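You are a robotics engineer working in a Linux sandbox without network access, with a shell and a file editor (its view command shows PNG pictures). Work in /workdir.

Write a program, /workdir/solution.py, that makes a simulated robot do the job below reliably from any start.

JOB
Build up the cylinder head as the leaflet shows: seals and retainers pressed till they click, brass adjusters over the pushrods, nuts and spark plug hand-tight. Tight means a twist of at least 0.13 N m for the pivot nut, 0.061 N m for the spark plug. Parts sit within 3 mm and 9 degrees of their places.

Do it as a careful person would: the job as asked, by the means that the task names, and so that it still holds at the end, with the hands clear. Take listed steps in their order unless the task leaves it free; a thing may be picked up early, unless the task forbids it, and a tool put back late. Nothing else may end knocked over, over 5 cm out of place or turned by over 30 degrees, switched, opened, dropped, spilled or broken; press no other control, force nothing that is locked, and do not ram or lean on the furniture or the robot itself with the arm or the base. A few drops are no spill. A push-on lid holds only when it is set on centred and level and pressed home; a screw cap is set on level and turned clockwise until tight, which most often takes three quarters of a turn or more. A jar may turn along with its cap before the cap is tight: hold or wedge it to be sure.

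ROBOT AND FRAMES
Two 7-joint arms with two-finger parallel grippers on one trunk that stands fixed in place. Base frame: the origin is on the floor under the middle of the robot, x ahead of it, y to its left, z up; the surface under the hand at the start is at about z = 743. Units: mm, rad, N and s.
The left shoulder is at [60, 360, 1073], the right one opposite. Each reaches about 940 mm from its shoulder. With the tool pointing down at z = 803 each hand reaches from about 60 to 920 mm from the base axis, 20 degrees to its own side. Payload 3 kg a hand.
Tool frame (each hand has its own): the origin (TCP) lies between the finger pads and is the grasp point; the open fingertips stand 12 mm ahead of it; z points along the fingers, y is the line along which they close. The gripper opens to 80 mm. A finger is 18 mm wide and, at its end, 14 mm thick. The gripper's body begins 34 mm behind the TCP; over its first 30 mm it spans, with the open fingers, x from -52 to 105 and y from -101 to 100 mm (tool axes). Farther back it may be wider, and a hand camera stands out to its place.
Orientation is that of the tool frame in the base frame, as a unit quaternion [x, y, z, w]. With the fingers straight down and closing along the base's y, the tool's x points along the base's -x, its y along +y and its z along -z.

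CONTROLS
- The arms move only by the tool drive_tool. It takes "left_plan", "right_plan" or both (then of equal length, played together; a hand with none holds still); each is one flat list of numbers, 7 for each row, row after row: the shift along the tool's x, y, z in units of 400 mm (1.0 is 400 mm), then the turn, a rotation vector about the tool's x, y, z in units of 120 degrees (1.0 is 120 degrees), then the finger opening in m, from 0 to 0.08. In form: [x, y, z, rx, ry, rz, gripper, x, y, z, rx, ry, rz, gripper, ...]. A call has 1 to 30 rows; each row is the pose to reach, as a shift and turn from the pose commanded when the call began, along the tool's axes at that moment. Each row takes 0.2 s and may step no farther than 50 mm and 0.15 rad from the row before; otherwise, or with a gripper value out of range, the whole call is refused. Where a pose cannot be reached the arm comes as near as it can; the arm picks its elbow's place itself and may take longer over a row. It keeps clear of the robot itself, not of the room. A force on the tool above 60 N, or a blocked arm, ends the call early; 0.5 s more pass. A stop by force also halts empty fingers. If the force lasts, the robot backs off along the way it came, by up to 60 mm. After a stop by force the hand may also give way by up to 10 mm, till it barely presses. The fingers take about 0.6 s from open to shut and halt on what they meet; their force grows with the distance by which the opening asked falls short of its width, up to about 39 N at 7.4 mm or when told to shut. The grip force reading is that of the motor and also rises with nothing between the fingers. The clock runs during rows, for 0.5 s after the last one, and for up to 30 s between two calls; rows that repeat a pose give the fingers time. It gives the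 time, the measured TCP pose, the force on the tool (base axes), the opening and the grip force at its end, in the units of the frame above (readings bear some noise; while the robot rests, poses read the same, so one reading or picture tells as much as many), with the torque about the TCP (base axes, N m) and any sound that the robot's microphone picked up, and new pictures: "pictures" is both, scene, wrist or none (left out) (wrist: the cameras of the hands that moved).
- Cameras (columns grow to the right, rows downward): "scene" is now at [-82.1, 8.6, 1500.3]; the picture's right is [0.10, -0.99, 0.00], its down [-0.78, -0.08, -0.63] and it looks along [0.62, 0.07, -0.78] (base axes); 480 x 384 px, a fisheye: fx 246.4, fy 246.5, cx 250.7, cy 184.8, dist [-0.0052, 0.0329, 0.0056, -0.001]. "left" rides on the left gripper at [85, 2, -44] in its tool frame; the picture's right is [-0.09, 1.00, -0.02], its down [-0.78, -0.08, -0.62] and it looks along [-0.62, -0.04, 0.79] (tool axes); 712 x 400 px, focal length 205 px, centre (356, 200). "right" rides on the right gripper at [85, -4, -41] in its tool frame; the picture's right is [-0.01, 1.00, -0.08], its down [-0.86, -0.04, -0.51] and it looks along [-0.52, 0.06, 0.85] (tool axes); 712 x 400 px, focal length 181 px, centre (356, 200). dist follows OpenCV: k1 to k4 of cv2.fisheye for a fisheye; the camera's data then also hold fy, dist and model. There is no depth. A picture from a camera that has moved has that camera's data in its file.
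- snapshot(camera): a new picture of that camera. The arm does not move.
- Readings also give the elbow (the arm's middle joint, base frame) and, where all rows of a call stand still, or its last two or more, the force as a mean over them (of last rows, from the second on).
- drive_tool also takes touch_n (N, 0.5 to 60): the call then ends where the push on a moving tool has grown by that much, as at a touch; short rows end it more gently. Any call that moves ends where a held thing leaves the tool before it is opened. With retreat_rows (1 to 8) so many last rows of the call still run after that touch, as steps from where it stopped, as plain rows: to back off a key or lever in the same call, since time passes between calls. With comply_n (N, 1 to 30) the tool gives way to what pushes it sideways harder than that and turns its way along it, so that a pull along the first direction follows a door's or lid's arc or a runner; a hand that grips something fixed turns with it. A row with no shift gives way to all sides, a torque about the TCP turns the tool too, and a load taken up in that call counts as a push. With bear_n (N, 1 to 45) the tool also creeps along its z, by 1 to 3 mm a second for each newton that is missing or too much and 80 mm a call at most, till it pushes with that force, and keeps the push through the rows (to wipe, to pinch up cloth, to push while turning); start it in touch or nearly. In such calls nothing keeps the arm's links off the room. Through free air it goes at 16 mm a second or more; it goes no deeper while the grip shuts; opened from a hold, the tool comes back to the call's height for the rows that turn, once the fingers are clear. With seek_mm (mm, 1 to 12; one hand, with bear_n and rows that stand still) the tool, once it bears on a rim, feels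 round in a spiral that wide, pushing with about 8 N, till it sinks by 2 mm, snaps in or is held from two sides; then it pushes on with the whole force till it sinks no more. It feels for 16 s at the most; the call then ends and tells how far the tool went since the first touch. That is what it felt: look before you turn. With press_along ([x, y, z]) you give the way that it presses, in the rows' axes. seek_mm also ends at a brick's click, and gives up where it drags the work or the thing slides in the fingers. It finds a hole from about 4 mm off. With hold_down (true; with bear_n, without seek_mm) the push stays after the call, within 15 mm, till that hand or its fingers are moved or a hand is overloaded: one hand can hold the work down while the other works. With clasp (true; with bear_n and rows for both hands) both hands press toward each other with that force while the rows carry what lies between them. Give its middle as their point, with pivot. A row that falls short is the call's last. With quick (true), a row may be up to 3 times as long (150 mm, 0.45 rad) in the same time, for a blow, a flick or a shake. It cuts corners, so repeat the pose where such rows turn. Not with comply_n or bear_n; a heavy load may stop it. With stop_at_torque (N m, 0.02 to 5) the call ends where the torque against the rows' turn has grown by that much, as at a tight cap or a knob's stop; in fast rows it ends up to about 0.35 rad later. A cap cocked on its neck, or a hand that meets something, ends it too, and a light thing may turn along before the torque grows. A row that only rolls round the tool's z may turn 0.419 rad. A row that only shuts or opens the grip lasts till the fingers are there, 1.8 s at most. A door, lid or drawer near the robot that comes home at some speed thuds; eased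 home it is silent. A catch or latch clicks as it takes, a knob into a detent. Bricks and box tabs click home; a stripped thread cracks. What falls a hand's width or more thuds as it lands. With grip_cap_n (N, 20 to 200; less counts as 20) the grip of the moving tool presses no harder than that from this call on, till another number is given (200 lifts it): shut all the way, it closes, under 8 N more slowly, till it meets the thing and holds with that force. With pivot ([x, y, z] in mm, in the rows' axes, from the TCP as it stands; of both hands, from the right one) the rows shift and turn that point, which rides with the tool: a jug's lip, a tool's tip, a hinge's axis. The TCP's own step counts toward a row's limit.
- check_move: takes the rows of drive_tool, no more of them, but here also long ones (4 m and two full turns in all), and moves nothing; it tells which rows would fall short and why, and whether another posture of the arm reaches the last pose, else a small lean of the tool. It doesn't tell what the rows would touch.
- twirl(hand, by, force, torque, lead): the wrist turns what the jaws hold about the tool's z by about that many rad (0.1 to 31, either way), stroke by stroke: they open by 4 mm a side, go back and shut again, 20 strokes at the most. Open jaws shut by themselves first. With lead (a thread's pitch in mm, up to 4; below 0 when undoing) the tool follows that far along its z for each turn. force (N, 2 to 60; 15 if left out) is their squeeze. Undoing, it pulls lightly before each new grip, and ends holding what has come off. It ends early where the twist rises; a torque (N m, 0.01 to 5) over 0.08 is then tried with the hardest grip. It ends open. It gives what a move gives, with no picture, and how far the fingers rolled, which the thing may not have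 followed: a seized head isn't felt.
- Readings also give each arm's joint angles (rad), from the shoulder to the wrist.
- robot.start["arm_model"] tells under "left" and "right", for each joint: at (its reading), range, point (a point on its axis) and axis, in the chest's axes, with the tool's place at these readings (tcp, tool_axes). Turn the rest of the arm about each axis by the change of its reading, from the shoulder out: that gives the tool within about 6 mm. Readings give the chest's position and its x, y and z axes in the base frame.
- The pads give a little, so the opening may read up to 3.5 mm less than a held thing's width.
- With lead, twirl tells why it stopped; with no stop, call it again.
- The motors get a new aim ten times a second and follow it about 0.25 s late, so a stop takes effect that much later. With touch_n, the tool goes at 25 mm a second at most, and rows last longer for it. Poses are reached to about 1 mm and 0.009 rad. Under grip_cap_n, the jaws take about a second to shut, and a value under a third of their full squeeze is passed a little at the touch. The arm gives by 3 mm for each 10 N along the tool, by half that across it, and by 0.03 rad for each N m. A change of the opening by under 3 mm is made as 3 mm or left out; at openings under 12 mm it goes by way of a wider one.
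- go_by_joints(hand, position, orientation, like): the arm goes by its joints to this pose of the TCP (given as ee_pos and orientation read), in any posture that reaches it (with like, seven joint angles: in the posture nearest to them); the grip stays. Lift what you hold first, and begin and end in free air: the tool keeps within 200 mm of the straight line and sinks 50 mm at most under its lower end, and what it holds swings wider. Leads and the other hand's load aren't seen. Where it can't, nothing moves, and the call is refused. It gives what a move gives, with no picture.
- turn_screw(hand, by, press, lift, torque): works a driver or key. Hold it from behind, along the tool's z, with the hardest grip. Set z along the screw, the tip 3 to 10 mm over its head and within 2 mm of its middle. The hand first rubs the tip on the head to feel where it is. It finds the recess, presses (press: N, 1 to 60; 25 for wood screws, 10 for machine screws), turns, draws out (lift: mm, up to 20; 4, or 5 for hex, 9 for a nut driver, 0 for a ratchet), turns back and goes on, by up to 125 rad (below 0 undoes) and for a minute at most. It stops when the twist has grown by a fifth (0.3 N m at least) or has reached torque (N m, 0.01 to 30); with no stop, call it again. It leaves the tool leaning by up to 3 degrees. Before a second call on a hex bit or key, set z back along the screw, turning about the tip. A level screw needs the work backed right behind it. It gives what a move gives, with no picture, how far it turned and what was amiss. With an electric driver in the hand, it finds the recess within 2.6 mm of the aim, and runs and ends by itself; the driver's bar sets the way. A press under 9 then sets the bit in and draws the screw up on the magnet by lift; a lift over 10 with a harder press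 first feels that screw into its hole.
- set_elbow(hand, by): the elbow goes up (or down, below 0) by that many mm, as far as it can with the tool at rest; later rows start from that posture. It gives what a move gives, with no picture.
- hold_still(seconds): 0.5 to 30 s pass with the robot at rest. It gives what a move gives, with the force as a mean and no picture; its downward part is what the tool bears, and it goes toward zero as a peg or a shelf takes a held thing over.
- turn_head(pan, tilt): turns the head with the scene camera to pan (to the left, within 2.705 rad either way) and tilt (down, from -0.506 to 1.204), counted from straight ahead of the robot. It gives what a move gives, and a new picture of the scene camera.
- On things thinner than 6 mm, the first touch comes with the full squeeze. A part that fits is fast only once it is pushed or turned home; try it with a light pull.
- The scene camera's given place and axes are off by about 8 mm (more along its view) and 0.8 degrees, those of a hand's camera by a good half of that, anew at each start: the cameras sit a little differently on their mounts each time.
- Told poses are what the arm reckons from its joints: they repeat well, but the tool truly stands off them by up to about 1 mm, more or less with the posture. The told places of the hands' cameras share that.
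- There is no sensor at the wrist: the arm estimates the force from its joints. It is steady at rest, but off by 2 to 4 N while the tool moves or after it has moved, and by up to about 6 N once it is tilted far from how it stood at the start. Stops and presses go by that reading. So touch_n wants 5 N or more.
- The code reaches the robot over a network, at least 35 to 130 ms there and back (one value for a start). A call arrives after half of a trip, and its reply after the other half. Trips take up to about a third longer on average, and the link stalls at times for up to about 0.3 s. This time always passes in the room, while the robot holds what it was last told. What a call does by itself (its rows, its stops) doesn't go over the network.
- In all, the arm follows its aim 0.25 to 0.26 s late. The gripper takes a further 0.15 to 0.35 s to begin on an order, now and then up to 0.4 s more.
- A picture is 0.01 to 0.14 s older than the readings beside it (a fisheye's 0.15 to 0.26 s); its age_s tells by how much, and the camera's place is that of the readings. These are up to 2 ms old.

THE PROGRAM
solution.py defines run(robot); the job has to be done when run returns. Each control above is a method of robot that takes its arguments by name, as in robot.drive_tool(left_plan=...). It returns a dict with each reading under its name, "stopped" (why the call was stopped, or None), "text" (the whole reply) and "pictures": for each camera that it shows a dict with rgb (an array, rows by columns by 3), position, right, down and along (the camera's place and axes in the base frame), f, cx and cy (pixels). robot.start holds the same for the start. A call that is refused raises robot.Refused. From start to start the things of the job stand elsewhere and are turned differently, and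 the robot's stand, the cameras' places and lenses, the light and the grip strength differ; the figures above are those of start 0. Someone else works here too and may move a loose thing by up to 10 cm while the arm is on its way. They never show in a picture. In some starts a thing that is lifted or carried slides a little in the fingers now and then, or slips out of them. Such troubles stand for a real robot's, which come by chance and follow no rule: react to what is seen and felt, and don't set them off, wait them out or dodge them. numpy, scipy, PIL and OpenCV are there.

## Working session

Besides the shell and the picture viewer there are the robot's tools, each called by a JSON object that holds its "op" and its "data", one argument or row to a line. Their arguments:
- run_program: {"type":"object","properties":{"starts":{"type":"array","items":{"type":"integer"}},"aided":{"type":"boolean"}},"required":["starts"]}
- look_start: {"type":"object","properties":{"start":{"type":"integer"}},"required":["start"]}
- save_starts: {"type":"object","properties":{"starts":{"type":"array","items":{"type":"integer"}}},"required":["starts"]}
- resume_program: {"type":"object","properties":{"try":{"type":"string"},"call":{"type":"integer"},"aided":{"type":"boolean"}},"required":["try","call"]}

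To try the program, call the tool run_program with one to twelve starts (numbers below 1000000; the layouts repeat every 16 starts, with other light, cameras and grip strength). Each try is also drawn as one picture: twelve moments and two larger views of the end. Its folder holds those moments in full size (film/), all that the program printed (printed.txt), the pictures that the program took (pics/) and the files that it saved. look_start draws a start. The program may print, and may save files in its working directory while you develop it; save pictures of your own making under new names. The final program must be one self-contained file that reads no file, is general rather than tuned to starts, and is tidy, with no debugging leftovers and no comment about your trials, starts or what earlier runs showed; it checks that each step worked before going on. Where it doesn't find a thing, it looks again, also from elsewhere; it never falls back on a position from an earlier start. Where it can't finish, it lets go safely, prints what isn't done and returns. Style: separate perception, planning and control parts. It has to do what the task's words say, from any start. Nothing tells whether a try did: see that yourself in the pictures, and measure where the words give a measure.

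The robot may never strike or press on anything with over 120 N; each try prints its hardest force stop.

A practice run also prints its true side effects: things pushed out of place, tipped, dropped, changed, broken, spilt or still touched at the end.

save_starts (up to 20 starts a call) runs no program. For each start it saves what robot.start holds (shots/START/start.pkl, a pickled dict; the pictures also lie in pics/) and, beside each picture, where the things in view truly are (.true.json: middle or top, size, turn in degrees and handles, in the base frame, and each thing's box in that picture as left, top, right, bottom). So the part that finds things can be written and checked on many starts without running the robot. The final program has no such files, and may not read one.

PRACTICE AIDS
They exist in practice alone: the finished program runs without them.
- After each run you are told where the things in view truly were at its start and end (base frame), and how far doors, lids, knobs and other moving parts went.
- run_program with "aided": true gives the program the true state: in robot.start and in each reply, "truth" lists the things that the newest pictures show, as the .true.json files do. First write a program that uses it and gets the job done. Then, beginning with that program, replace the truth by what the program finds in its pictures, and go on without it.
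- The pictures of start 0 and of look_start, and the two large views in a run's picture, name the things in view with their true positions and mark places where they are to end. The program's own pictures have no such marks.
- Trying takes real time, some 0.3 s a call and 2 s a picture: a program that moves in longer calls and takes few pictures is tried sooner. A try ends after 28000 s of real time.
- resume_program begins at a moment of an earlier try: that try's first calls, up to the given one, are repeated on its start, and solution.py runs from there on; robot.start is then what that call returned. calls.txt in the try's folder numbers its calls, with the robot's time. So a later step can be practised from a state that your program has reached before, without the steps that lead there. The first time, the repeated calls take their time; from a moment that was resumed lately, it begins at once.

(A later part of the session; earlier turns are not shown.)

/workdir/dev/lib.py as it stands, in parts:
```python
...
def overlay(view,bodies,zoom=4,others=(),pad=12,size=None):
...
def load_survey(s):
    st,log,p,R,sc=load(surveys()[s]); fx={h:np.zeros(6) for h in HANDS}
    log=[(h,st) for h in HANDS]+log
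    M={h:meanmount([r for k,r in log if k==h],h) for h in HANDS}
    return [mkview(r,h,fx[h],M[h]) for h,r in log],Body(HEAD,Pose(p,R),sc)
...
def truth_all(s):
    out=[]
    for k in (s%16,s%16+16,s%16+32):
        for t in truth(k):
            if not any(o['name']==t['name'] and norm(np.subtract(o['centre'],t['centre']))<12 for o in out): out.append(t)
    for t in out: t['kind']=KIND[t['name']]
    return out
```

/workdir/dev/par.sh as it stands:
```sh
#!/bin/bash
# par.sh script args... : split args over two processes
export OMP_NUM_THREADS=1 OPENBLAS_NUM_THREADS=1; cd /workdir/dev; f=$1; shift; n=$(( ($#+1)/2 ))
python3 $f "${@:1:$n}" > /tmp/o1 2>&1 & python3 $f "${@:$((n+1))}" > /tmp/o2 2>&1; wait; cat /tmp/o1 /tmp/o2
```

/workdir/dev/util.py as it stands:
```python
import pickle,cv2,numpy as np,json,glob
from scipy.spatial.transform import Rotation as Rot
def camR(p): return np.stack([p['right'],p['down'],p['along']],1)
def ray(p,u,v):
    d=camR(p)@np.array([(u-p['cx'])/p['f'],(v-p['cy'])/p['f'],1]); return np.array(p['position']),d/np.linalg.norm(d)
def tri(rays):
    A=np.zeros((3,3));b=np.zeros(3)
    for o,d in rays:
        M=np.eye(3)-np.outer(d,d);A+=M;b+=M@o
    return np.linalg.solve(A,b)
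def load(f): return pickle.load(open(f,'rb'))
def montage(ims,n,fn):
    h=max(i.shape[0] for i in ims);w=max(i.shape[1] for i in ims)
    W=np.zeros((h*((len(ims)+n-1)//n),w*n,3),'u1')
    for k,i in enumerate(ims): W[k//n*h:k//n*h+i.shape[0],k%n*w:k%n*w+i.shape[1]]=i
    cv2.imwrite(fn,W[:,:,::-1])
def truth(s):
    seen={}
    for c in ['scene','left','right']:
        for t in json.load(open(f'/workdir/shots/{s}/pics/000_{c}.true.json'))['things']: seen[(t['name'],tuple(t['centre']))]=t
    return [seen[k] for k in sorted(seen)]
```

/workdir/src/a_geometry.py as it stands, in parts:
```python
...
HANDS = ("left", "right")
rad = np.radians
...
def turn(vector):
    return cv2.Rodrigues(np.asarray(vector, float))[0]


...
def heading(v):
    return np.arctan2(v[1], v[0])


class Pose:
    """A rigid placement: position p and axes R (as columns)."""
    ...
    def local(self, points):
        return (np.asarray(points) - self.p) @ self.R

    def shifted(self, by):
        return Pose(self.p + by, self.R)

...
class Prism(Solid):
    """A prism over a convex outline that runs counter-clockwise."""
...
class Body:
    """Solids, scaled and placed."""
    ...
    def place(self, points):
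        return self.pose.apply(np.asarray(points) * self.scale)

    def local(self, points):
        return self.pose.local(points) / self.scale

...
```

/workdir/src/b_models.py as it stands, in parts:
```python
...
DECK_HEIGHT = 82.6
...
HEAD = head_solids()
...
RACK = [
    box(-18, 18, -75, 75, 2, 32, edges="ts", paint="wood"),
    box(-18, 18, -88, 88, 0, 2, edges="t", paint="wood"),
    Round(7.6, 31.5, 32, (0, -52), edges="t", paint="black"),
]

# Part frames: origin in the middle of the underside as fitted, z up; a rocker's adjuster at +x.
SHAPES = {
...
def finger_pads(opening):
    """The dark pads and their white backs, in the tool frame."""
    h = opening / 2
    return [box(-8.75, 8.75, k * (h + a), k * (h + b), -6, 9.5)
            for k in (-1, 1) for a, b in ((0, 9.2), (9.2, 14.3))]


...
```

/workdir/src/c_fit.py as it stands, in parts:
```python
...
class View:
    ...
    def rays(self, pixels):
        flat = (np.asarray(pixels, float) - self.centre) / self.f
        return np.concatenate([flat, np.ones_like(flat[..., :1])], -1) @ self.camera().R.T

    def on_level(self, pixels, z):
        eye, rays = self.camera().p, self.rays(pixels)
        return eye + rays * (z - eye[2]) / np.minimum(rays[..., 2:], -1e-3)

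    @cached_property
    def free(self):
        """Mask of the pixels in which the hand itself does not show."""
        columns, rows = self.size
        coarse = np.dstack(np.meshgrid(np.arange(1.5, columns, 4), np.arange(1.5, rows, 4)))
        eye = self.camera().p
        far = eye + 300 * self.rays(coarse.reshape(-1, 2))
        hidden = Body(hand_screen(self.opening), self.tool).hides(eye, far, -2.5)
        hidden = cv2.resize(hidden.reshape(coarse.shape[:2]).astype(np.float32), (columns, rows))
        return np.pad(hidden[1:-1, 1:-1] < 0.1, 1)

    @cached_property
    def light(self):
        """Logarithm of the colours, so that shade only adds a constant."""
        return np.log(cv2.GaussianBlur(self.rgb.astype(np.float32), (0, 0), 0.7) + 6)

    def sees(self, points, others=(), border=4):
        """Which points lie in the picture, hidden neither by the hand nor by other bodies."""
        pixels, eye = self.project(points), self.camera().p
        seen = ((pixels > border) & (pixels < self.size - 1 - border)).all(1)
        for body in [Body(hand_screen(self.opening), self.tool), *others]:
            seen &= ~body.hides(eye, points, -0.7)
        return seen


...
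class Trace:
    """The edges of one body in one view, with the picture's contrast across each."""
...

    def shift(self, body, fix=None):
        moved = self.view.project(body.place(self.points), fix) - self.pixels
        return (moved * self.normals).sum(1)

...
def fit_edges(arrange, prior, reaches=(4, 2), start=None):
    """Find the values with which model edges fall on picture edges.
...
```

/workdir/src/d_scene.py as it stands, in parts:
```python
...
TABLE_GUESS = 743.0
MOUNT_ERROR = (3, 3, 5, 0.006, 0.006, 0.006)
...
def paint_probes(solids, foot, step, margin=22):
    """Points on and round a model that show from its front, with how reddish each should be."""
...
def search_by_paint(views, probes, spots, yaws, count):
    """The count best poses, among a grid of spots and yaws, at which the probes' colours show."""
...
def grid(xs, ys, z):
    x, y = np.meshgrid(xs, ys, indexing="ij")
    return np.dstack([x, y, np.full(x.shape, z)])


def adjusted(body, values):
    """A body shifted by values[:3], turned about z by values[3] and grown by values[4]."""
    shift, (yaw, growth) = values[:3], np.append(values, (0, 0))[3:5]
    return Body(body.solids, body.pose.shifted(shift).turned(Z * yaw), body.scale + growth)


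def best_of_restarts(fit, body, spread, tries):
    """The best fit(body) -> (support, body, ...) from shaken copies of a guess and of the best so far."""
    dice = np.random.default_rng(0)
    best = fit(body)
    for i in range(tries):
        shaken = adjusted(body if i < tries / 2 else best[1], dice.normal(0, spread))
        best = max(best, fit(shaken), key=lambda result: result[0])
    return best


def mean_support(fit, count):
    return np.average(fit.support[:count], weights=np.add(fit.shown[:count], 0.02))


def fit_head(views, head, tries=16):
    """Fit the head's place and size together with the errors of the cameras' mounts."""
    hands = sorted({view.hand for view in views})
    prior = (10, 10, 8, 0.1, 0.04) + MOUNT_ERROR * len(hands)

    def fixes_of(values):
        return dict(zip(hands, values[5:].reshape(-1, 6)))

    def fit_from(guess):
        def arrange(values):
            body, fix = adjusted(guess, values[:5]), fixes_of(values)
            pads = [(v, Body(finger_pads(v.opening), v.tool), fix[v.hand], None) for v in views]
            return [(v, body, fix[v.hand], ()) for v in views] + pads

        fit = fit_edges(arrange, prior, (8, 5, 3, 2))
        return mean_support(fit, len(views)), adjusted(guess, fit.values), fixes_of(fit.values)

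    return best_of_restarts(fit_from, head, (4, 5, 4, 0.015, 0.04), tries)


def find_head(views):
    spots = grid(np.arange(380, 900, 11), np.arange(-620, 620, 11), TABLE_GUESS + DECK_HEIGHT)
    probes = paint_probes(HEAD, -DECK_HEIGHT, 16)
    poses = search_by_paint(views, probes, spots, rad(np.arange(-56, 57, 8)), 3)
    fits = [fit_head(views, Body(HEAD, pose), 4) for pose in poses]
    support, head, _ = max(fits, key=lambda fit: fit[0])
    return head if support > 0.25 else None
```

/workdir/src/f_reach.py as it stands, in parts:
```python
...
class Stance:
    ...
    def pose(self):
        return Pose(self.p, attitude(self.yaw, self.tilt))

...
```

```bash
cd /workdir && python3 - <<'E'
p='src/c_fit.py'; s=open(p).read()
s=s.replace('''    def sees(self, points''','''    @cached_property
    def edges(self):
        """How clear an edge each pixel lies on, for eight directions across the edge."""
        dx, dy = (cv2.Sobel(self.tone, -1, *order, scale=1 / 8) for order in ((1, 0), (0, 1)))
        xx, xy, yy = (dx * dx).sum(2), (dx * dy).sum(2), (dy * dy).sum(2)
        maps = []
        for angle in np.arange(8) * np.pi / 8:
            c, s = float(np.cos(angle)), float(np.sin(angle))
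            power = c * c * xx + 2 * c * s * xy + s * s * yy
            clear = cv2.GaussianBlur((power / (xx + yy + 0.08)) ** 2, (0, 0), 0.7)
            maps.append((clear - cv2.blur(clear, (13, 13))).astype(np.float16))
        return np.pad(np.array(maps)[:, 1:-1, 1:-1], ((0, 0), (1, 1), (1, 1)))

    def sees(self, points''')
s=s.replace('''    def shift(self, body, fix=None):''','''    def scores(self, body, moves):
        """Summed clearness of the picture's edges under the body's, for each adjustment in moves."""
        camera, arms = self.view.camera(), body.place(self.points) - body.pose.p
        effects = [np.tile(axis, (len(arms), 1)) for axis in (X, Y, Z)]
        effects = np.array(effects + [np.cross(Z, arms), arms / body.scale]) @ camera.R
        base, moves = camera.local(arms + body.pose.p).astype(np.float32), moves.astype(np.float32)
        x, y, z = (base[:, i] + moves @ effects[..., i].astype(np.float32) for i in range(3))
        zoom = np.float32(self.view.f) / np.maximum(z, 1)
        column, row = (np.clip(a * zoom + np.float32(c + 0.5), 0, int(n) - 1).astype(np.int32)
                       for a, c, n in zip((x, y), self.view.centre, self.view.size))
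        direction = np.rint(heading(self.normals.T) * 8 / np.pi).astype(int) % 8
        return self.view.edges[direction, row, column].sum(1, dtype=np.float32)

    def shift(self, body, fix=None):''')
s+='''def adjusted(body, values):
    """A body shifted by values[:3], turned about z by values[3] and grown by values[4]."""
    shift, (yaw, growth) = values[:3], np.append(values, (0, 0))[3:5]
    return Body(body.solids, body.pose.shifted(shift).turned(Z * yaw), body.scale + growth)


def span(limit, step):
    return np.arange(-round(limit / step), round(limit / step) + 1) * step


def lattice(xs=(0,), ys=(0,), zs=(0,), yaws=(0,), growths=(0,), axes=None):
    """All combinations of adjustments, with the shifts along the given axes."""
    moves = np.stack(np.meshgrid(xs, ys, zs, yaws, growths), -1).reshape(-1, 5).astype(float)
    moves[:, :3] = moves[:, :3] @ (np.eye(3) if axes is None else axes).T
    return moves


def search_edges(views, body, moves, others=()):
    """The adjusted body whose edges fall best on picture edges, and its score."""
    traces = [Trace(view, body, 6, others) for view in views]
    scores = sum(trace.scores(body, moves) for trace in traces)
    count = sum(len(trace.points) for trace in traces)
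    return scores.max() / (count + 10), adjusted(body, moves[scores.argmax()])


def best_scored(results):
    return max(results, key=lambda result: result[0])


'''
open(p,'w').write(s)
p='src/d_scene.py'; s=open(p).read()
a=s.index('def adjusted')
s=s[:a]+'''def mean_support(fit, count):
    return np.average(fit.support[:count], weights=np.add(fit.shown[:count], 0.02))


def mount_shift(views):
    """How far a camera stands off its told place, from where it sees the finger pads."""
    moves = lattice(span(9, 0.6), span(9, 0.6), span(13, 1.3))
    scores = 0
    for view in views:
        pads = Body(finger_pads(view.opening), view.tool)
        turned = np.c_[moves[:, :3] @ view.camera().R.T, moves[:, 3:]]
        scores = scores + Trace(view, pads, 6, None).scores(pads, turned)
    return views[0].fix[:3] - moves[scores.argmax(), :3]


def search_head(views, guess):
    """Match the head in single views, then settle its distance and size by all of them."""
    results = []
    for view in sorted(views, key=lambda v: -len(Trace(v, guess, 6).points))[:3]:
        camera = view.camera()
        moves = lattice(span(22, 2.2), span(22, 2.2), (0,), span(0.09, 0.03), span(0.1, 0.02), camera.R)
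        _, head = search_edges([view], guess, moves)
        sight = (head.pose.p - camera.p) / head.scale
        slides = np.outer(1 - head.scale + span(0.12, 0.004), [*sight, 0, 1])
        results.append(search_edges(views, head, slides))
    return best_scored(results)


def find_head(views):
    """The head's rough place, or None."""
    spots = grid(np.arange(380, 900, 11), span(620, 11), TABLE_GUESS + DECK_HEIGHT)
    probes = paint_probes(HEAD, -DECK_HEIGHT, 16)
    poses = search_by_paint(views, probes, spots, rad(span(56, 8)), 3)
    results = [search_head(views, Body(HEAD, pose)) for pose in poses]
    print([round(float(r[0]),3) for r in results],end=' ')
    score, head = best_scored(results)
    return head if score > 0.0 else None


def calibrate(views, head):
    """Fit the head's place and size together with the errors of the cameras' mounts."""
    fixes = {view.hand: view.fix for view in views}

    def arrange(values):
        body, fix = adjusted(head, values[:5]), dict(zip(fixes, values[5:].reshape(-1, 6)))
        pads = [(v, Body(finger_pads(v.opening), v.tool), fix[v.hand], None) for v in views]
        return [(v, body, fix[v.hand], ()) for v in views] + pads

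    prior = (5, 5, 5, 0.05, 0.03) + MOUNT_ERROR * len(fixes)
    fit = fit_edges(arrange, prior, (4, 3, 2, 1.5), np.concatenate([np.zeros(5), *fixes.values()]))
    for fix, values in zip(fixes.values(), fit.values[5:].reshape(-1, 6)):
        fix[:] = values
    print('pads',np.round(np.reshape(fit.support[len(views):],(2,-1)).mean(1),2),end=' ')
    return mean_support(fit, len(views)), adjusted(head, fit.values)


'''
open(p,'w').write(s)
E
cat > dev/t3.py <<'E'
from lib import *
for s in map(int,sys.argv[1:]):
    V,h=load_survey(s); t=time.time()
    T=truth(s); sc=np.mean([t['size'][2]/89.5 for t in T if t['name']=='pushrod'] or [0]); tz=np.median([t['foot_top_z'][0] for t in T])
    print(s,end=' ')
    h=find_head(V[:2])
    m={}
    for k in HANDS:
        W=[v for v in V if v.hand==k]; m[k]=mount_shift(W); W[0].fix[:3]=m[k]
    sco,h2=search_head(V,h)
    sup,b=calibrate(V,h2)
    print('%.1fs'%(time.time()-t),'%s %s %.1f s%.3f (%.3f) dz %.1f sco %.2f sup %.2f'%(b.pose.p.round(1),(h.pose.p-b.pose.p).round(),np.degrees(heading(b.pose.R[:,0])),b.scale,sc,b.place([0,0,-DECK_HEIGHT])[2]-tz,sco,sup))
    print('     ',*[(v.fix*[1,1,1,1e3,1e3,1e3]).round(1) for v in V[:2]],*[(m[v.hand]-v.fix[:3]).round(1) for v in V[:2]])
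    pickle.dump((b.pose.p,b.pose.R,b.scale,[v.fix for v in V[:2]]),open(f'/tmp/cal{s}.pkl','wb'))
E
dev/par.sh t3.py 0 33 18 3 4 5 38 7 8 9 10 11 12 13 14
```

```text
0 [0.166, 0.06, 0.041] pads [0.44 0.27] 7.9s [ 606.7 -173.8  825.5] [ 1. -9. -8.] -9.3 s0.993 (0.994) dz 0.4 sco 0.21 sup 0.55
      [-4.2  0.5  3.  -1.7  0.8 -1.3] [  2.5  -1.4 -15.8  -3.5   5.2   3.2] [-0.   0.1 -0.4] [2.3 2.6 4.1]
33 [0.243, 0.042, 0.03] pads [0.49 0.46] 7.4s [496.5  25.6 821.5] [ -1. -39.  29.] 2.5 s1.033 (1.039) dz 0.2 sco 0.17 sup 0.59
      [ 0.   2.1  9.5 -8.3  1.5 -5.5] [ 2.6 -2.8 -7.2 -2.   4.2 -9.4] [ 0.6  0.9 -0.4] [ 1.  -0.2 -0.6]
18 [0.142, 0.043, 0.07] pads [0.43 0.41] 8.4s [585.2  38.2 829.9] [-7. -5. -4.] 15.1 s1.016 (1.028) dz 2.0 sco 0.17 sup 0.51
      [-1.9  2.2 -7.7  8.5  4.3 -0.5] [ 4.3  3.3  6.2 -6.5  7.3  2.7] [ 0.7 -1.  -0.1] [ 0.5  0.3 -1. ]
3 [0.153, 0.053, 0.044] pads [0.38 0.4 ] 8.0s [636.2 -94.6 818.9] [ 18. -34. -50.] -4.0 s0.959 (0.961) dz 1.7 sco 0.23 sup 0.58
      [ 2.   2.7  1.5  1.2 -1.6 -4.6] [-4.9 -2.7 -9.4  0.6 -2.5  3. ] [-0.2 -0.3 -0.2] [-0.5 -0.3  0.3]
4 [0.196, 0.046, 0.041] pads [0.43 0.41] 7.8s [ 691.5 -157.   819.8] [ 7. -5. -8.] -7.1 s0.940 (0.950) dz 1.1 sco 0.24 sup 0.63
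      [-0.3 -1.3 -1.   2.6  5.8  3.8] [ 5.2 -2.5 -1.6 -3.2  6.1  2.2] [ 0.3 -0.5 -0.3] [0.8 0.7 0.3]
5 [0.227, 0.017, 0.055] pads [0.46 0.4 ] 7.7s [ 693.5 -131.9  817. ] [-1.  3.  1.] -7.0 s0.963 (0.972) dz 0.5 sco 0.19 sup 0.58
      [-3.5  1.8  1.3  1.5  2.6  4.4] [-1.6 -3.4 -4.1  6.1 -7.8  3.6] [-0.1 -0.   0. ] [-0.8 -0.8  0.2]
38 [0.19, 0.033, 0.029] pads [0.41 0.42] 8.1s [ 618.3 -334.   815.3] [  7.  -1. -12.] -34.3 s0.934 (0.939) dz 0.2 sco 0.16 sup 0.50
      [-0.6 -1.1 -7.3 -5.8 -6.6 -0.4] [ 2.7  2.8  4.6 -1.6  5.4 -3. ] [-0.6 -0.1 -0.5] [ 0.9 -0.4 -0.7]
7 [0.259, 0.064, 0.064] pads [0.4  0.41] 7.6s [ 628.2 -157.9  822.5] [-1.  1.  5.] -8.5 s1.019 (1.028) dz 0.4 sco 0.25 sup 0.60
      [-1.6  0.6 -2.5  7.1  4.9 -4.5] [ 0.2 -0.4  8.7  4.8  1.  -0.6] [ 1.  -1.2 -0.1] [ 0.4 -0.2  0.4]
8 [0.214, 0.046, 0.028] pads [0.41 0.42] 7.7s [724.3  -1.9 817.2] [-5.  1.  1.] 0.9 s0.960 (0.961) dz 0.9 sco 0.21 sup 0.52
      [-0.1  1.5  7.8 -5.4 -6.2  3.2] [ -6.5  -0.3 -11.2  -4.9  -8.4  -4.7] [-0.5  0.3 -0. ] [-0.7  0.3 -0.5]
9 [0.172, 0.142, 0.054] pads [0.43 0.39] 7.9s [596.9 126.4 813.7] [ 7. -0. -9.] 14.4 s0.955 (0.961) dz 0.8 sco 0.24 sup 0.63
      [ 0.6 -0.4 -7.  -0.6 -3.7 -2.3] [ 0.6  4.   5.8 -2.   9.6 -3.6] [-0.6  0.4  0.5] [ 1.2 -0.4 -0.6]
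10 [0.178, 0.158, 0.043] pads [0.43 0.42] 8.3s [ 577.7 -104.4  824.6] [-10.  18.  11.] -4.4 s0.996 (1.006) dz 2.3 sco 0.20 sup 0.55
      [ 2.3  3.4 -2.8  0.3 -1.  -7.9] [ 6.5 -3.3 -6.5  0.4  4.8 -9.5] [0.1 0.2 0.2] [ 1.3 -0.3  0. ]
11 [0.281, 0.055, 0.037] pads [0.41 0.39] 7.9s [654.5 192.8 822.4] [ 1.  1. -8.] 9.7 s1.040 (1.050) dz 1.4 sco 0.28 sup 0.64
      [ 1.5  0.5 -8.1 -2.8 -3.8 -5.8] [ 1.9 -0.6 -2.6 -4.5 -2.3 -0.5] [-0.3  0.7  0.3] [-0.1  0.6  0. ]
12 [0.225, 0.06, 0.042] pads [0.46 0.42] 7.6s [754.   29.9 820.5] [10. -0. -4.] -4.2 s1.058 (1.061) dz 1.1 sco 0.20 sup 0.54
      [ 1.2 -2.1 -4.5  5.5 -3.5  1.7] [-0.8 -2.3  4.2 -1.9  5.2 -1.4] [-0.6 -0.3  0.6] [ 0.8 -0.1 -0.3]
13 [0.161, 0.038, 0.036] pads [0.44 0.37] 8.0s [589.1 116.7 826.2] [-3. -6. -1.] 13.7 s1.059 (1.061) dz 0.8 sco 0.24 sup 0.62
      [ 3.2  1.9 -0.3 -2.1  4.4  3. ] [-0.3 -4.3 -7.2  0.3  0.4 -6.6] [0.4 0.5 0.3] [ 0.3 -0.5 -0.6]
14 [0.203, 0.056, 0.046] pads [0.37 0.41] 8.0s [ 583.6 -136.6  835.3] [-9. 15. 34.] -9.9 s1.059 (1.061) dz 0.8 sco 0.18 sup 0.61
      [ 0.1 -0.9 -3.4 -2.8  3.6 -6.5] [ 2.8 -2.9 -3.5  4.  -3.  -3.8] [ 0.5 -0.3 -0.5] [-0.4 -0.7 -0.4]
```

```bash
cd /workdir/dev && cat >> lib.py <<'E'
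def load_cal(s):
    V,_=load_survey(s); p,R,sc,fx=load(f'/tmp/cal{s}.pkl')
    for v,f in zip(V,fx): v.fix[:]=f
    return V,Body(HEAD,Pose(p,R),sc)
E
python3 -c "
from lib import *
ims=[]
for s,k in ((33,0),(4,0),(11,0)):
    V,h=load_cal(s); W=[v for v in V if v.hand==HANDS[k]]
    v=W[2]; v.rgb=np.median([w.rgb for w in W],0).astype('u1'); v.tone=np.sqrt(v.rgb.astype('f4')+10); v.rgb=(np.sqrt(v.rgb/255)*255).astype('u1')
    P=finger_pads(v.opening)
    for S in (P[:2],P[2:]): ims.append(overlay(v,[Body(S,v.tool)],size=450,others=None,pad=6))
montage(ims[1::2]+ims[::2],3,'../v/a.png')
"
```

```text
(no output)
```

View /workdir/v/a.png

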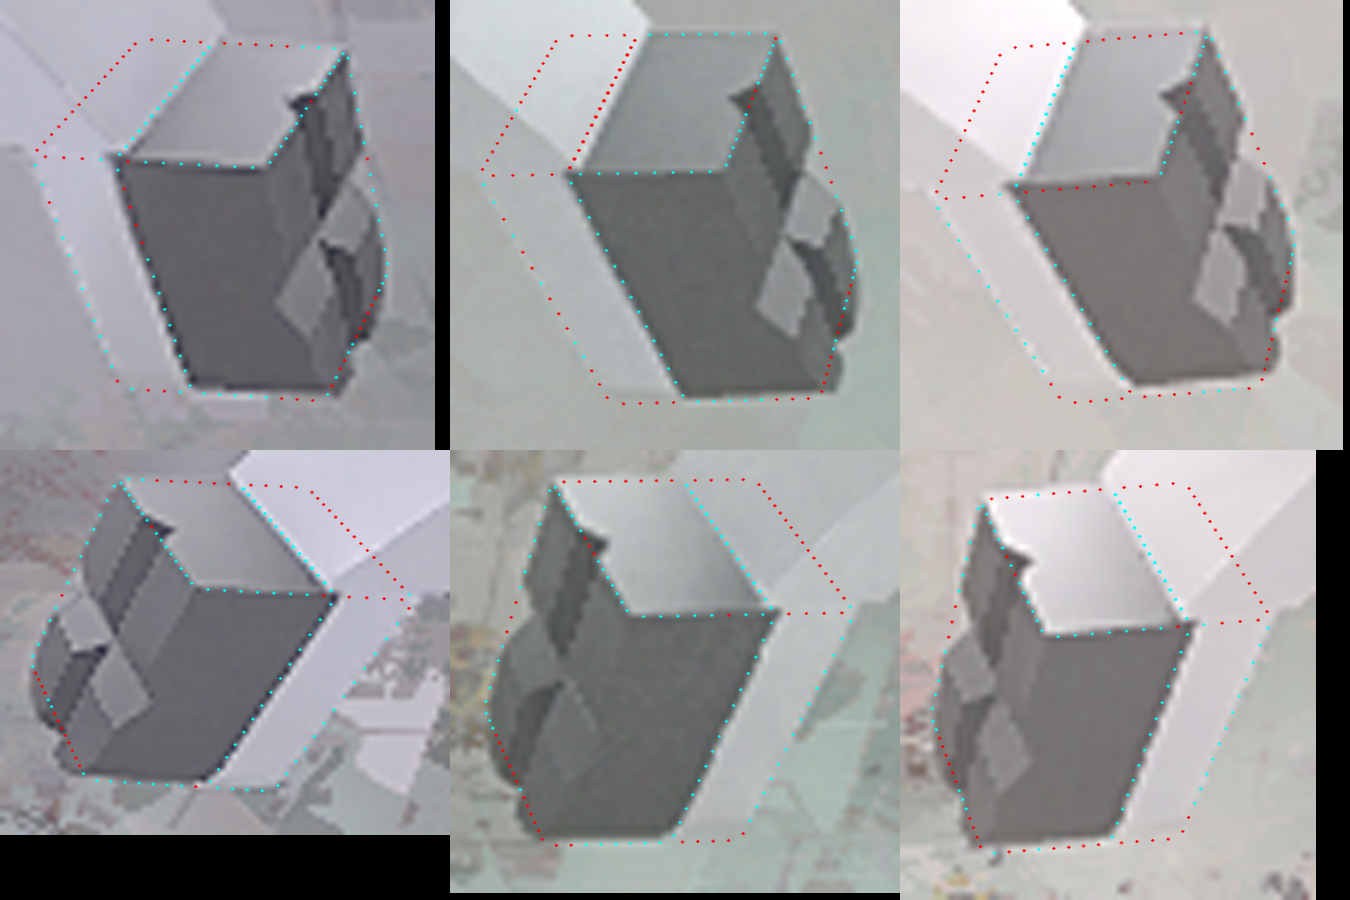

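```bash
cd /workdir && python3 - <<'E'
p='src/d_scene.py'; s=open(p).read()
s=s.replace("lattice(span(9, 0.6), span(9, 0.6), span(13, 1.3))","lattice(span(10.5, 0.7), span(10.5, 0.7), span(22, 1.4))")
s=s.replace("    print([round(float(r[0]),3) for r in results],end=' ')\n","").replace("score > 0.0","score > 0.09")
s=s.replace("""    results = [search_head(views, Body(HEAD, pose)) for pose in poses]
    score, head = best_scored(results)
""","""    score, head = best_scored(search_head(views, Body(HEAD, pose)) for pose in poses)
""")
s=s.replace("    print('pads',np.round(np.reshape(fit.support[len(views):],(2,-1)).mean(1),2),end=' ')\n","")
s+='''def refit(views, body, prior, reaches, others=()):
    """Refine a body's place by its edges; prior bounds its shift, turn and growth."""
    fit = fit_edges(lambda values: [(v, adjusted(body, values), None, others) for v in views], prior, reaches)
    return mean_support(fit, len(views)), adjusted(body, fit.values)


def find_rack(views, head):
    middle = head.place([0, 0, -DECK_HEIGHT])
    spots = grid(span(260, 8), span(440, 8), 0) @ head.pose.R.T + middle
    points, warmth = paint_probes(RACK, 0, 11, 18)
    yaws = heading(head.pose.R[:, 0]) + rad(span(80, 10))
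    moves = lattice(span(14, 2), span(14, 2), (0,), span(0.1, 0.02))
    poses = search_by_paint(views, (points * head.scale, warmth), spots, yaws, 6)
    score, rack = best_scored(search_edges(views, Body(RACK, pose, head.scale), moves, [head]) for pose in poses)
    print('rack %.2f'%score,end=' ')
    return refit(views, rack, (2, 2, 0.5, 0.02), (3, 2), [head])


def find_leaflet(views, head):
    """Find the foot line of the leaflet behind the head first, and then its ends."""
    pose = Pose(head.place([170, 0, -DECK_HEIGHT]), head.pose.R @ turn(X * np.pi / 2))
    moves = lattice(span(110, 1.5), (0,), (0,), span(0.4, 0.008), axes=head.pose.R)
    s0, foot = search_edges(views, Body(LEAFLET_FOOT, pose), moves, [head])
    axes = foot.pose.R @ turn(-X * np.pi / 2)
    moves = lattice(span(6, 2), span(180, 2), (0,), (0,), span(0.1, 0.01), axes)
    s1, face = search_edges(views, Body(LEAFLET_FACE, foot.pose), moves, [head])
    print('leaf %.2f %.2f'%(s0,s1),end=' ')
    return refit(views, face, (3, 3, 0.5, 0.02, 0.02), (4, 2), [head])


'''
open(p,'w').write(s)
p='src/b_models.py'; s=open(p).read()
s=s.replace('''# Part frames''','''# Leaflet frame: origin in the middle of its front foot, x to the rear, y up, z along the foot.
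LEAFLET = [Prism([(0, 0), (185, 0), (91, 250)], -198, 198)]
LEAFLET_FACE = [Prism([(0, 0), (1, 0), (92, 250), (91, 250)], -198, 198)]
LEAFLET_FOOT = [Prism([(0, 0), (1, 0), (0.5, 0.5)], -170, 170, edges="s")]

# Part frames''')
open(p,'w').write(s)
E
cat > dev/t4.py <<'E'
from lib import *
for s in map(int,sys.argv[1:]):
    V,h=load_cal(s); t=time.time(); print(s,end=' ')
    sr,r=find_rack(V[2::2],h); t1=time.time()-t
    sl,l=find_leaflet(V,h)
    L=[x for x in truth_all(s) if x['kind']=='leaflet']
    print('%.1f %.1fs'%(t1,time.time()-t),'R %.2f'%sr,h.local(r.pose.p).round(),'%.1f'%np.degrees(heading(r.pose.R[:,0])-heading(h.pose.R[:,0])),'L %.2f'%sl,h.local(l.pose.p)[:2].round(),l.place([91,125,0]).round(),'%.1f %.3f'%(np.degrees(heading(l.pose.R[:,0])),l.scale),[(x['centre'],x['yaw']+90,x['size']) for x in L])
    pickle.dump([(b.pose.p,b.pose.R,b.scale) for b in (r,l)],open(f'/tmp/fix{s}.pkl','wb'))
E
dev/par.sh t3.py 0 33 18 3 4 5 38 7 8 9 10 11 12 13 14 | grep -v '^   '; dev/par.sh t4.py 0 33 18 3 4 5 38 7 8 9 10 11 12 13 14
```

```text
0 6.3s [ 606.6 -173.9  825.6] [ 1. -9. -9.] -9.2 s0.993 (0.994) dz 0.6 sco 0.24 sup 0.57
33 5.2s [496.5  25.6 821.5] [ -1. -39.  29.] 2.4 s1.033 (1.039) dz 0.2 sco 0.17 sup 0.58
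18 5.6s [585.2  38.2 830. ] [-7. -5. -4.] 15.1 s1.016 (1.028) dz 2.1 sco 0.17 sup 0.50
3 5.8s [636.2 -94.6 818.9] [ 18. -34. -50.] -4.0 s0.959 (0.961) dz 1.7 sco 0.22 sup 0.57
4 5.9s [ 691.5 -156.9  819.9] [ 7. -5. -8.] -7.1 s0.940 (0.950) dz 1.3 sco 0.23 sup 0.62
5 6.3s [ 693.6 -131.9  817. ] [-1.  3.  1.] -7.0 s0.963 (0.972) dz 0.4 sco 0.22 sup 0.59
38 6.3s [ 618.3 -334.   815.5] [  7.  -1. -12.] -34.3 s0.933 (0.939) dz 0.4 sco 0.16 sup 0.50
7 5.8s [ 628.2 -157.9  822.4] [-1.  1.  5.] -8.5 s1.019 (1.028) dz 0.3 sco 0.26 sup 0.60
8 6.4s [724.3  -1.9 817.2] [-5.  1.  1.] 0.9 s0.960 (0.961) dz 0.9 sco 0.21 sup 0.53
9 6.2s [596.9 126.4 813.7] [ 7. -0. -9.] 14.4 s0.955 (0.961) dz 0.8 sco 0.22 sup 0.64
10 6.1s [ 577.7 -104.5  824.7] [-10.  18.  11.] -4.5 s0.996 (1.006) dz 2.4 sco 0.20 sup 0.55
11 5.7s [654.5 192.8 822.3] [ 1.  1. -8.] 9.7 s1.040 (1.050) dz 1.4 sco 0.26 sup 0.63
12 5.5s [753.9  29.9 820.6] [10. -0. -4.] -4.2 s1.058 (1.061) dz 1.2 sco 0.21 sup 0.54
13 5.9s [589.2 116.7 826.2] [-3. -6. -1.] 13.7 s1.059 (1.061) dz 0.8 sco 0.23 sup 0.61
14 6.1s [ 583.7 -136.6  835.5] [-9. 15. 33.] -9.9 s1.058 (1.061) dz 1.1 sco 0.23 sup 0.64
0 rack 0.38 leaf 0.30 0.19 5.0 6.2s R 0.67 [  40. -278.  -83.] 0.0 L 0.47 [140. -61.] [ 824. -258.  871.] -1.4 0.996 [([824.0, -259.0, 868.0], -1.0, [395.0, 181.0, 250.0])]
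33 rack 0.37 leaf 0.29 0.21 4.7 6.0s R 0.67 [  38. -268.  -82.] -0.0 L 0.52 [147. -48.] [739. -13. 861.] 3.0 0.978 [([740.0, -10.0, 859.0], 3.0, [391.0, 179.0, 247.0])]
18 rack 0.36 leaf 0.25 0.21 4.9 6.0s R 0.58 [  39. -271.  -82.] -0.0 L 0.48 [105.   3.] [774.  93. 873.] 15.6 0.995 [([775.0, 93.0, 869.0], 15.0, [397.0, 182.0, 250.0])]
3 rack 0.37 leaf 0.30 0.22 4.7 5.8s R 0.62 [  41. -287.  -83.] 0.0 L 0.50 [147. -54.] [ 865. -156.  868.] -0.3 1.004 [([864.0, -157.0, 864.0], 0.0, [400.0, 183.0, 252.0])]
4 rack 0.43 leaf 0.19 0.14 4.5 5.6s R 0.66 [  42. -293.  -82.] 0.0 L 0.46 [152.  27.] [ 923. -172.  867.] -14.4 0.975 []
5 rack 0.42 leaf 0.18 0.14 4.6 5.6s R 0.74 [  41. -286.  -83.] 0.0 L 0.38 [136.   2.] [ 915. -148.  862.] -1.5 0.999 [([912.0, -147.0, 862.0], -2.0, [394.0, 181.0, 249.0])]
38 rack 0.34 leaf 0.41 0.24 4.4 5.5s R 0.56 [  42. -294.  -82.] 0.1 L 0.49 [167. -38.] [ 807. -501.  868.] -32.0 1.029 []
7 rack 0.39 leaf 0.30 0.22 4.3 5.4s R 0.65 [  39. -271.  -83.] -0.0 L 0.48 [154. -14.] [ 870. -221.  867.] -16.6 1.011 [([867.0, -221.0, 864.0], -17.0, [400.0, 183.0, 253.0])]
8 rack 0.39 leaf 0.21 0.18 5.0 6.2s R 0.66 [  41. -286.  -83.] 0.1 L 0.42 [163. -13.] [963. -17. 856.] -3.5 0.905 [([974.0, -45.0, 868.0], -3.0, [416.0, 191.0, 263.0])]
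9 rack 0.39 leaf 0.18 0.13 4.6 5.8s R 0.70 [  41. -288.  -83.] 0.1 L 0.57 [147. -93.] [841.  95. 861.] 13.1 0.971 [([846.0, 92.0, 859.0], 13.0, [398.0, 182.0, 251.0])]
10 rack 0.36 leaf 0.18 0.14 4.9 6.0s R 0.64 [  39. -276.  -83.] -0.1 L 0.35 [124.   9.] [ 784. -107.  859.] -1.1 0.904 [([797.0, -134.0, 872.0], -1.0, [418.0, 191.0, 264.0])]
11 rack 0.42 leaf 0.22 0.17 4.6 5.6s R 0.69 [  38. -265.  -83.] 0.1 L 0.51 [127.  49.] [867. 289. 868.] 14.2 1.024 []
12 rack 0.41 leaf 0.13 0.08 4.3 5.4s R 0.67 [  38. -262.  -83.] -0.0 L 0.33 [139. 102.] [999. 112. 860.] -9.1 1.010 []
13 rack 0.38 leaf 0.15 0.12 4.5 5.5s R 0.61 [  37. -262.  -82.] 0.1 L 0.47 [148. -67.] [845. 100. 864.] 9.8 0.965 [([848.0, 96.0, 861.0], 10.0, [391.0, 179.0, 247.0])]
14 rack 0.38 leaf 0.26 0.18 4.3 5.3s R 0.68 [  38. -262.  -83.] -0.1 L 0.56 [146.  71.] [ 842. -101.  882.] -7.2 1.038 [([841.0, -99.0, 878.0], -7.0, [414.0, 190.0, 262.0])]
```

```bash
cd /workdir && python3 - <<'E'
p='src/d_scene.py'; s=open(p).read()
a=s.index('def find_rack')
s=s[:a]+'''def find_rack(views, head):
    middle = head.place([0, 0, -DECK_HEIGHT])
    spots = grid(span(200, 9), span(420, 9), 0) @ head.pose.R.T + middle
    points, warmth = paint_probes(RACK, 0, 11, 18)
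    yaws = heading(head.pose.R[:, 0]) + rad(span(30, 10))
    moves = lattice(span(14, 2), span(14, 2), (0,), span(0.1, 0.02))
    poses = search_by_paint(views[::2], (points * head.scale, warmth), spots, yaws, 6)
    _, rack = best_scored(search_edges(views, Body(RACK, pose, head.scale), moves, [head]) for pose in poses)
    return refit(views, rack, (2, 2, 0.5, 0.02), (3, 2), [head])


def find_leaflet(views, head):
    """Find the foot line of the leaflet behind the head first, and then its ends."""
    upright = turn(X * np.pi / 2)
    foot = Body(LEAFLET_FOOT, Pose(head.place([170, 0, -DECK_HEIGHT]), head.pose.R @ upright))
    moves = lattice(span(110, 1.5), (0,), (0,), span(0.4, 0.008), axes=head.pose.R)
    ends = Body(LEAFLET_ENDS, search_edges(views, foot, moves, [head])[1].pose)
    moves = lattice(span(6, 2), span(170, 1.5), (0,), (0,), span(0.09, 0.0075), ends.pose.R @ upright.T)
    for _ in range(2):
        s1, ends = search_edges(views, replace(ends, scale=1.0), moves, [head])
        print('leaf %.2f'%(s1),end=' ')
    return refit(views, replace(ends, solids=LEAFLET_ENDS + LEAFLET_FOOT), (3, 3, 0.1, 0.02, 0.02), (4, 2), [head])


'''
open(p,'w').write(s)
p='src/b_models.py'; s=open(p).read()
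s=s.replace('LEAFLET_FACE = [Prism([(0, 0), (1, 0), (92, 250), (91, 250)], -198, 198)]','LEAFLET_ENDS = [Prism([(0, 0), (1, 0), (92, 250), (91, 250)], -198, 198, edges="tb")]')
open(p,'w').write(s)
E
cat >> dev/t4.py <<'E'
    if s in (8,10,12): montage([overlay(v,[l],size=450) for v in (V[3],V[4],V[9],V[10])],4,f'/tmp/l{s}.png')
E
dev/par.sh t4.py 0 33 18 3 4 5 38 7 8 9 10 11 12 13 14; python3 -c "
import cv2,numpy as np
I=[cv2.imread(f'/tmp/l{s}.png') for s in (8,10,12)]; w=min(i.shape[1] for i in I); cv2.imwrite('/workdir/v/a.png',np.vstack([i[:,:w] for i in I]))"
```

```text
0 leaf 0.16 leaf 0.17 1.1 2.5s R 0.67 [  40. -278.  -83.] 0.0 L 0.42 [142. -62.] [ 827. -259.  870.] -1.2 1.006 [([824.0, -259.0, 868.0], -1.0, [395.0, 181.0, 250.0])]
33 leaf 0.17 leaf 0.20 0.8 2.3s R 0.67 [  38. -268.  -82.] -0.0 L 0.48 [149. -47.] [742. -11. 860.] 3.1 0.987 [([740.0, -10.0, 859.0], 3.0, [391.0, 179.0, 247.0])]
18 leaf 0.17 leaf 0.20 0.9 2.1s R 0.58 [  39. -271.  -82.] -0.0 L 0.31 [118.   4.] [788.  96. 871.] 14.4 1.000 [([775.0, 93.0, 869.0], 15.0, [397.0, 182.0, 250.0])]
3 leaf 0.18 leaf 0.19 0.8 2.0s R 0.62 [  41. -287.  -83.] 0.0 L 0.48 [149. -54.] [ 867. -157.  866.] -0.1 1.010 [([864.0, -157.0, 864.0], 0.0, [400.0, 183.0, 252.0])]
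4 leaf 0.17 leaf 0.18 0.8 2.0s R 0.67 [  42. -293.  -82.] 0.0 L 0.34 [172.  29.] [ 943. -172.  867.] -14.1 0.995 []
5 leaf 0.17 leaf 0.20 0.8 2.1s R 0.74 [  41. -286.  -83.] 0.0 L 0.37 [142.   3.] [ 921. -148.  862.] -1.3 1.000 [([912.0, -147.0, 862.0], -2.0, [394.0, 181.0, 249.0])]
38 leaf 0.22 leaf 0.23 0.9 2.3s R 0.56 [  42. -294.  -82.] 0.1 L 0.50 [168. -38.] [ 808. -502.  867.] -32.0 1.032 []
7 leaf 0.22 leaf 0.24 0.9 2.3s R 0.65 [  39. -271.  -83.] -0.1 L 0.34 [159. -15.] [ 874. -222.  865.] -16.1 1.014 [([867.0, -221.0, 864.0], -17.0, [400.0, 183.0, 253.0])]
8 leaf 0.22 leaf 0.23 1.0 2.5s R 0.66 [  41. -286.  -83.] 0.1 L 0.38 [167. -12.] [967. -16. 852.] -3.5 0.907 [([974.0, -45.0, 868.0], -3.0, [416.0, 191.0, 263.0])]
9 leaf 0.12 leaf 0.17 0.9 2.1s R 0.70 [  41. -288.  -83.] 0.1 L 0.27 [158. -99.] [856.  94. 860.] 13.6 1.005 [([846.0, 92.0, 859.0], 13.0, [398.0, 182.0, 251.0])]
10 leaf 0.14 leaf 0.16 0.9 2.1s R 0.64 [  39. -276.  -83.] -0.1 L 0.34 [131.   9.] [ 791. -107.  856.] -1.4 0.907 [([797.0, -134.0, 872.0], -1.0, [418.0, 191.0, 264.0])]
11 leaf 0.16 leaf 0.22 0.9 2.0s R 0.69 [  38. -265.  -83.] 0.1 L 0.37 [135.  49.] [875. 292. 865.] 15.1 1.028 []
12 leaf 0.10 leaf 0.15 0.9 2.2s R 0.67 [  38. -262.  -83.] -0.0 L 0.36 [140. 111.] [1005.  121.  866.] -9.4 1.059 []
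13 leaf 0.13 leaf 0.18 0.8 2.0s R 0.61 [  37. -262.  -83.] 0.1 L 0.34 [155. -72.] [855.  99. 862.] 11.2 0.990 [([848.0, 96.0, 861.0], 10.0, [391.0, 179.0, 247.0])]
14 leaf 0.14 leaf 0.16 0.8 2.2s R 0.68 [  38. -262.  -83.] -0.1 L 0.45 [148.  73.] [846. -99. 880.] -7.1 1.048 [([841.0, -99.0, 878.0], -7.0, [414.0, 190.0, 262.0])]
```

View /workdir/v/a.png

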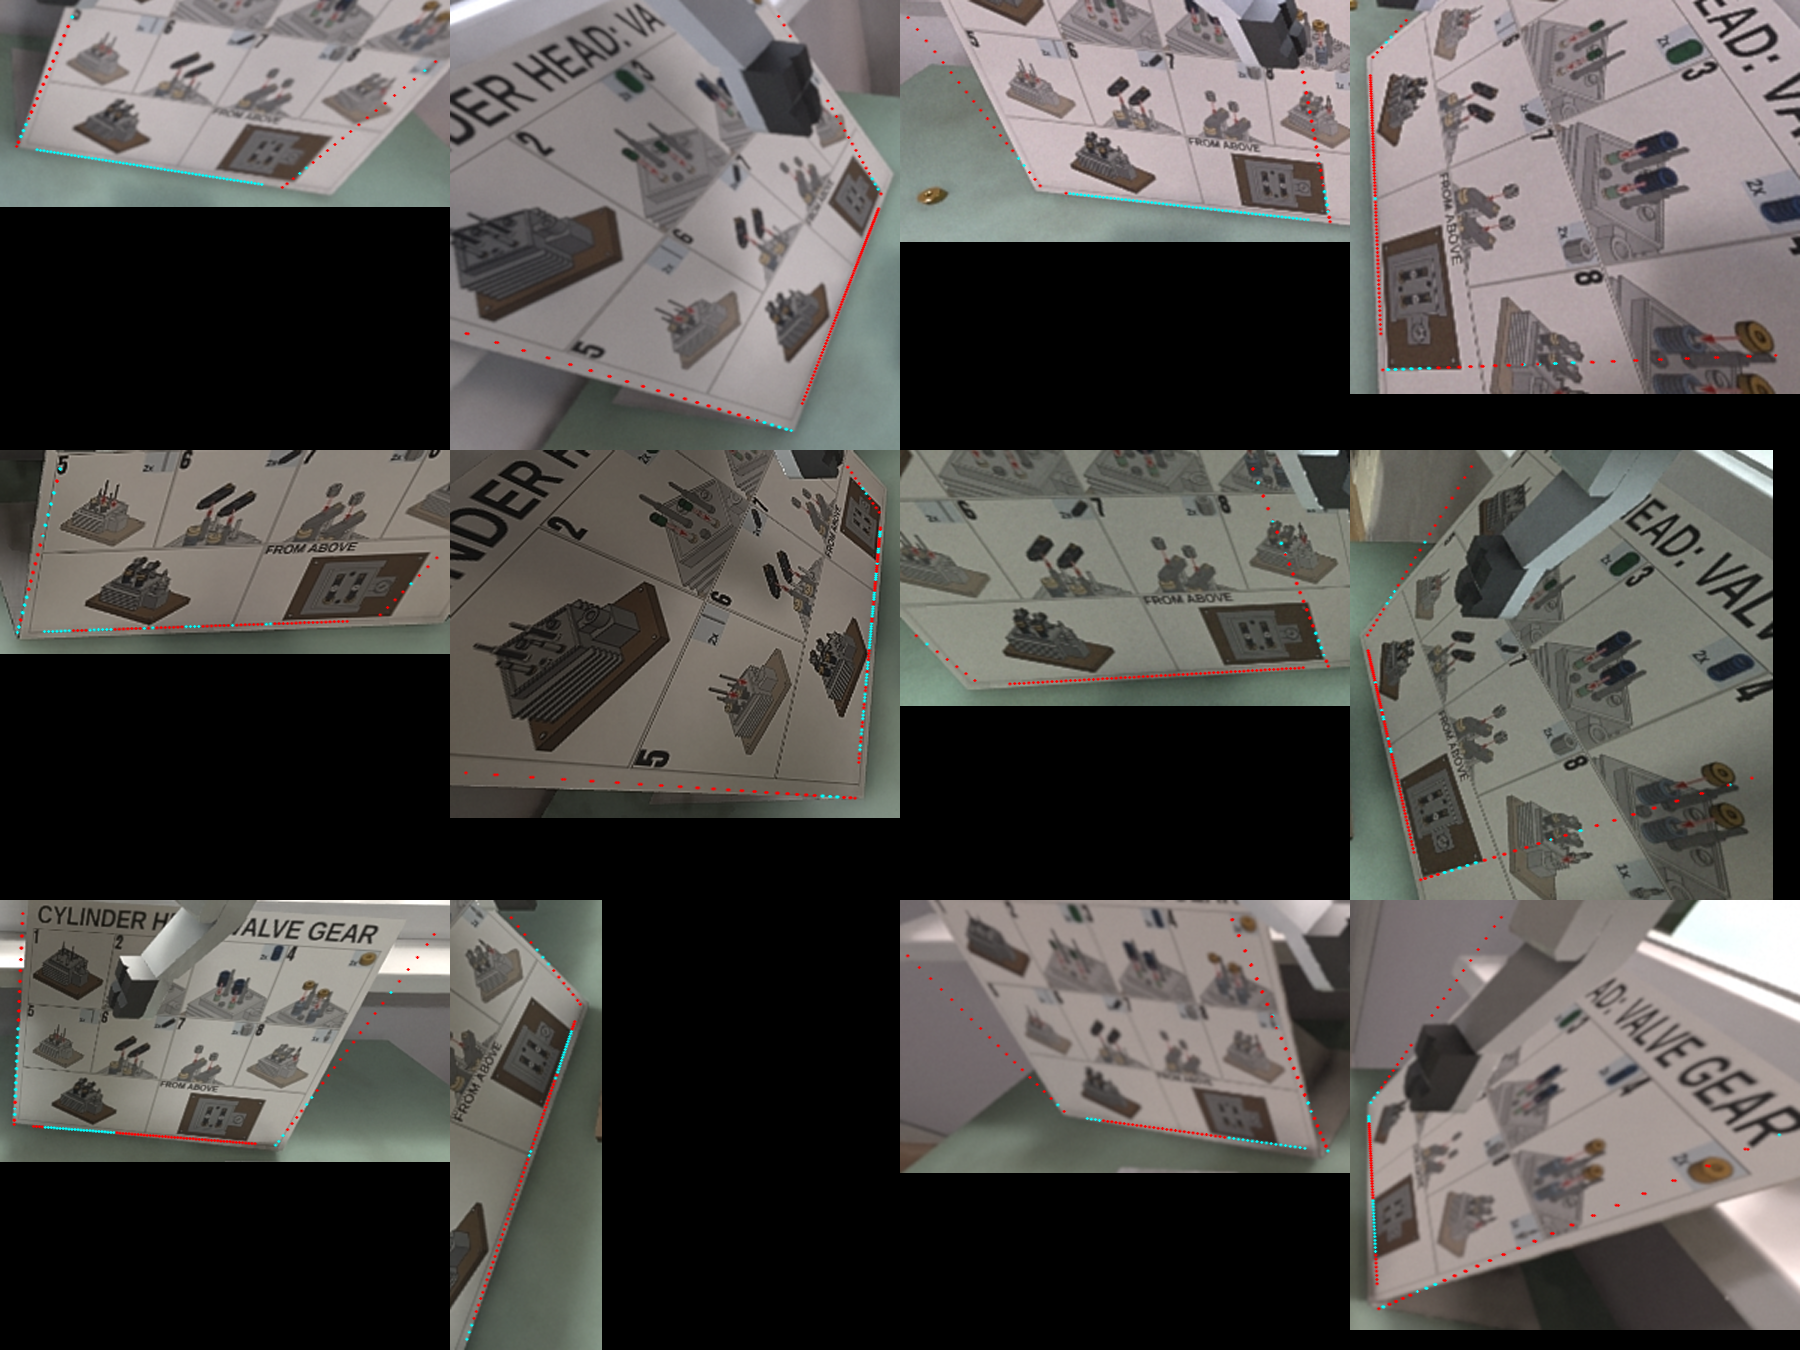

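```bash
cd /workdir && cat > dev/t5.py <<'E'
from lib import *
for s in map(int,sys.argv[1:]):
    V,head=load_cal(s); upright=turn(X*np.pi/2)
    foot = Body(LEAFLET_FOOT, Pose(head.place([170, 0, -DECK_HEIGHT]), head.pose.R @ upright))
    moves = lattice(span(110, 1.5), (0,), (0,), span(0.4, 0.008), axes=head.pose.R)
    f=search_edges(V, foot, moves, [head])[1]; out=[]
    for lean in range(18,40,2):
        d=200*np.tan(rad(lean)); e=Body([Prism([(0,0),(1,0),(d+1,200),(d,200)],-198,198,edges='tb')],f.pose)
        moves = lattice(span(8, 2), span(170, 1.5), (0,), (0,), span(0.09, 0.0075), e.pose.R @ upright.T)
        sc,e=search_edges(V,e,moves,[head]); out.append((round(float(sc),2),lean,round(e.scale,3),f.pose.local(e.pose.p).round()))
    print(s,[o[0] for o in out],max(out,key=lambda o:o[0]))
E
dev/par.sh t5.py 0 33 18 8 10 12
```

```text
0 [0.15, 0.17, 0.2, 0.24, 0.3, 0.37, 0.41, 0.36, 0.28, 0.21, 0.15] (0.41, 30, np.float64(1.0), array([-4., -0., 63.]))
33 [0.16, 0.19, 0.22, 0.27, 0.32, 0.38, 0.42, 0.38, 0.29, 0.2, 0.14] (0.42, 30, np.float64(0.992), array([-4., -0., 48.]))
18 [0.17, 0.19, 0.24, 0.3, 0.37, 0.44, 0.48, 0.43, 0.35, 0.27, 0.2] (0.48, 30, np.float64(1.0), array([-4.,  0., -3.]))
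8 [0.23, 0.24, 0.26, 0.31, 0.35, 0.4, 0.43, 0.39, 0.32, 0.23, 0.19] (0.43, 30, np.float64(1.052), array([-4., -0., 39.]))
10 [0.14, 0.17, 0.18, 0.23, 0.29, 0.33, 0.36, 0.31, 0.26, 0.2, 0.14] (0.36, 30, np.float64(1.052), array([-4., -0., 18.]))
12 [0.11, 0.11, 0.12, 0.12, 0.12, 0.12, 0.13, 0.15, 0.15, 0.14, 0.12] (0.15, 32, np.float64(0.962), array([   6.,    0., -136.]))
```

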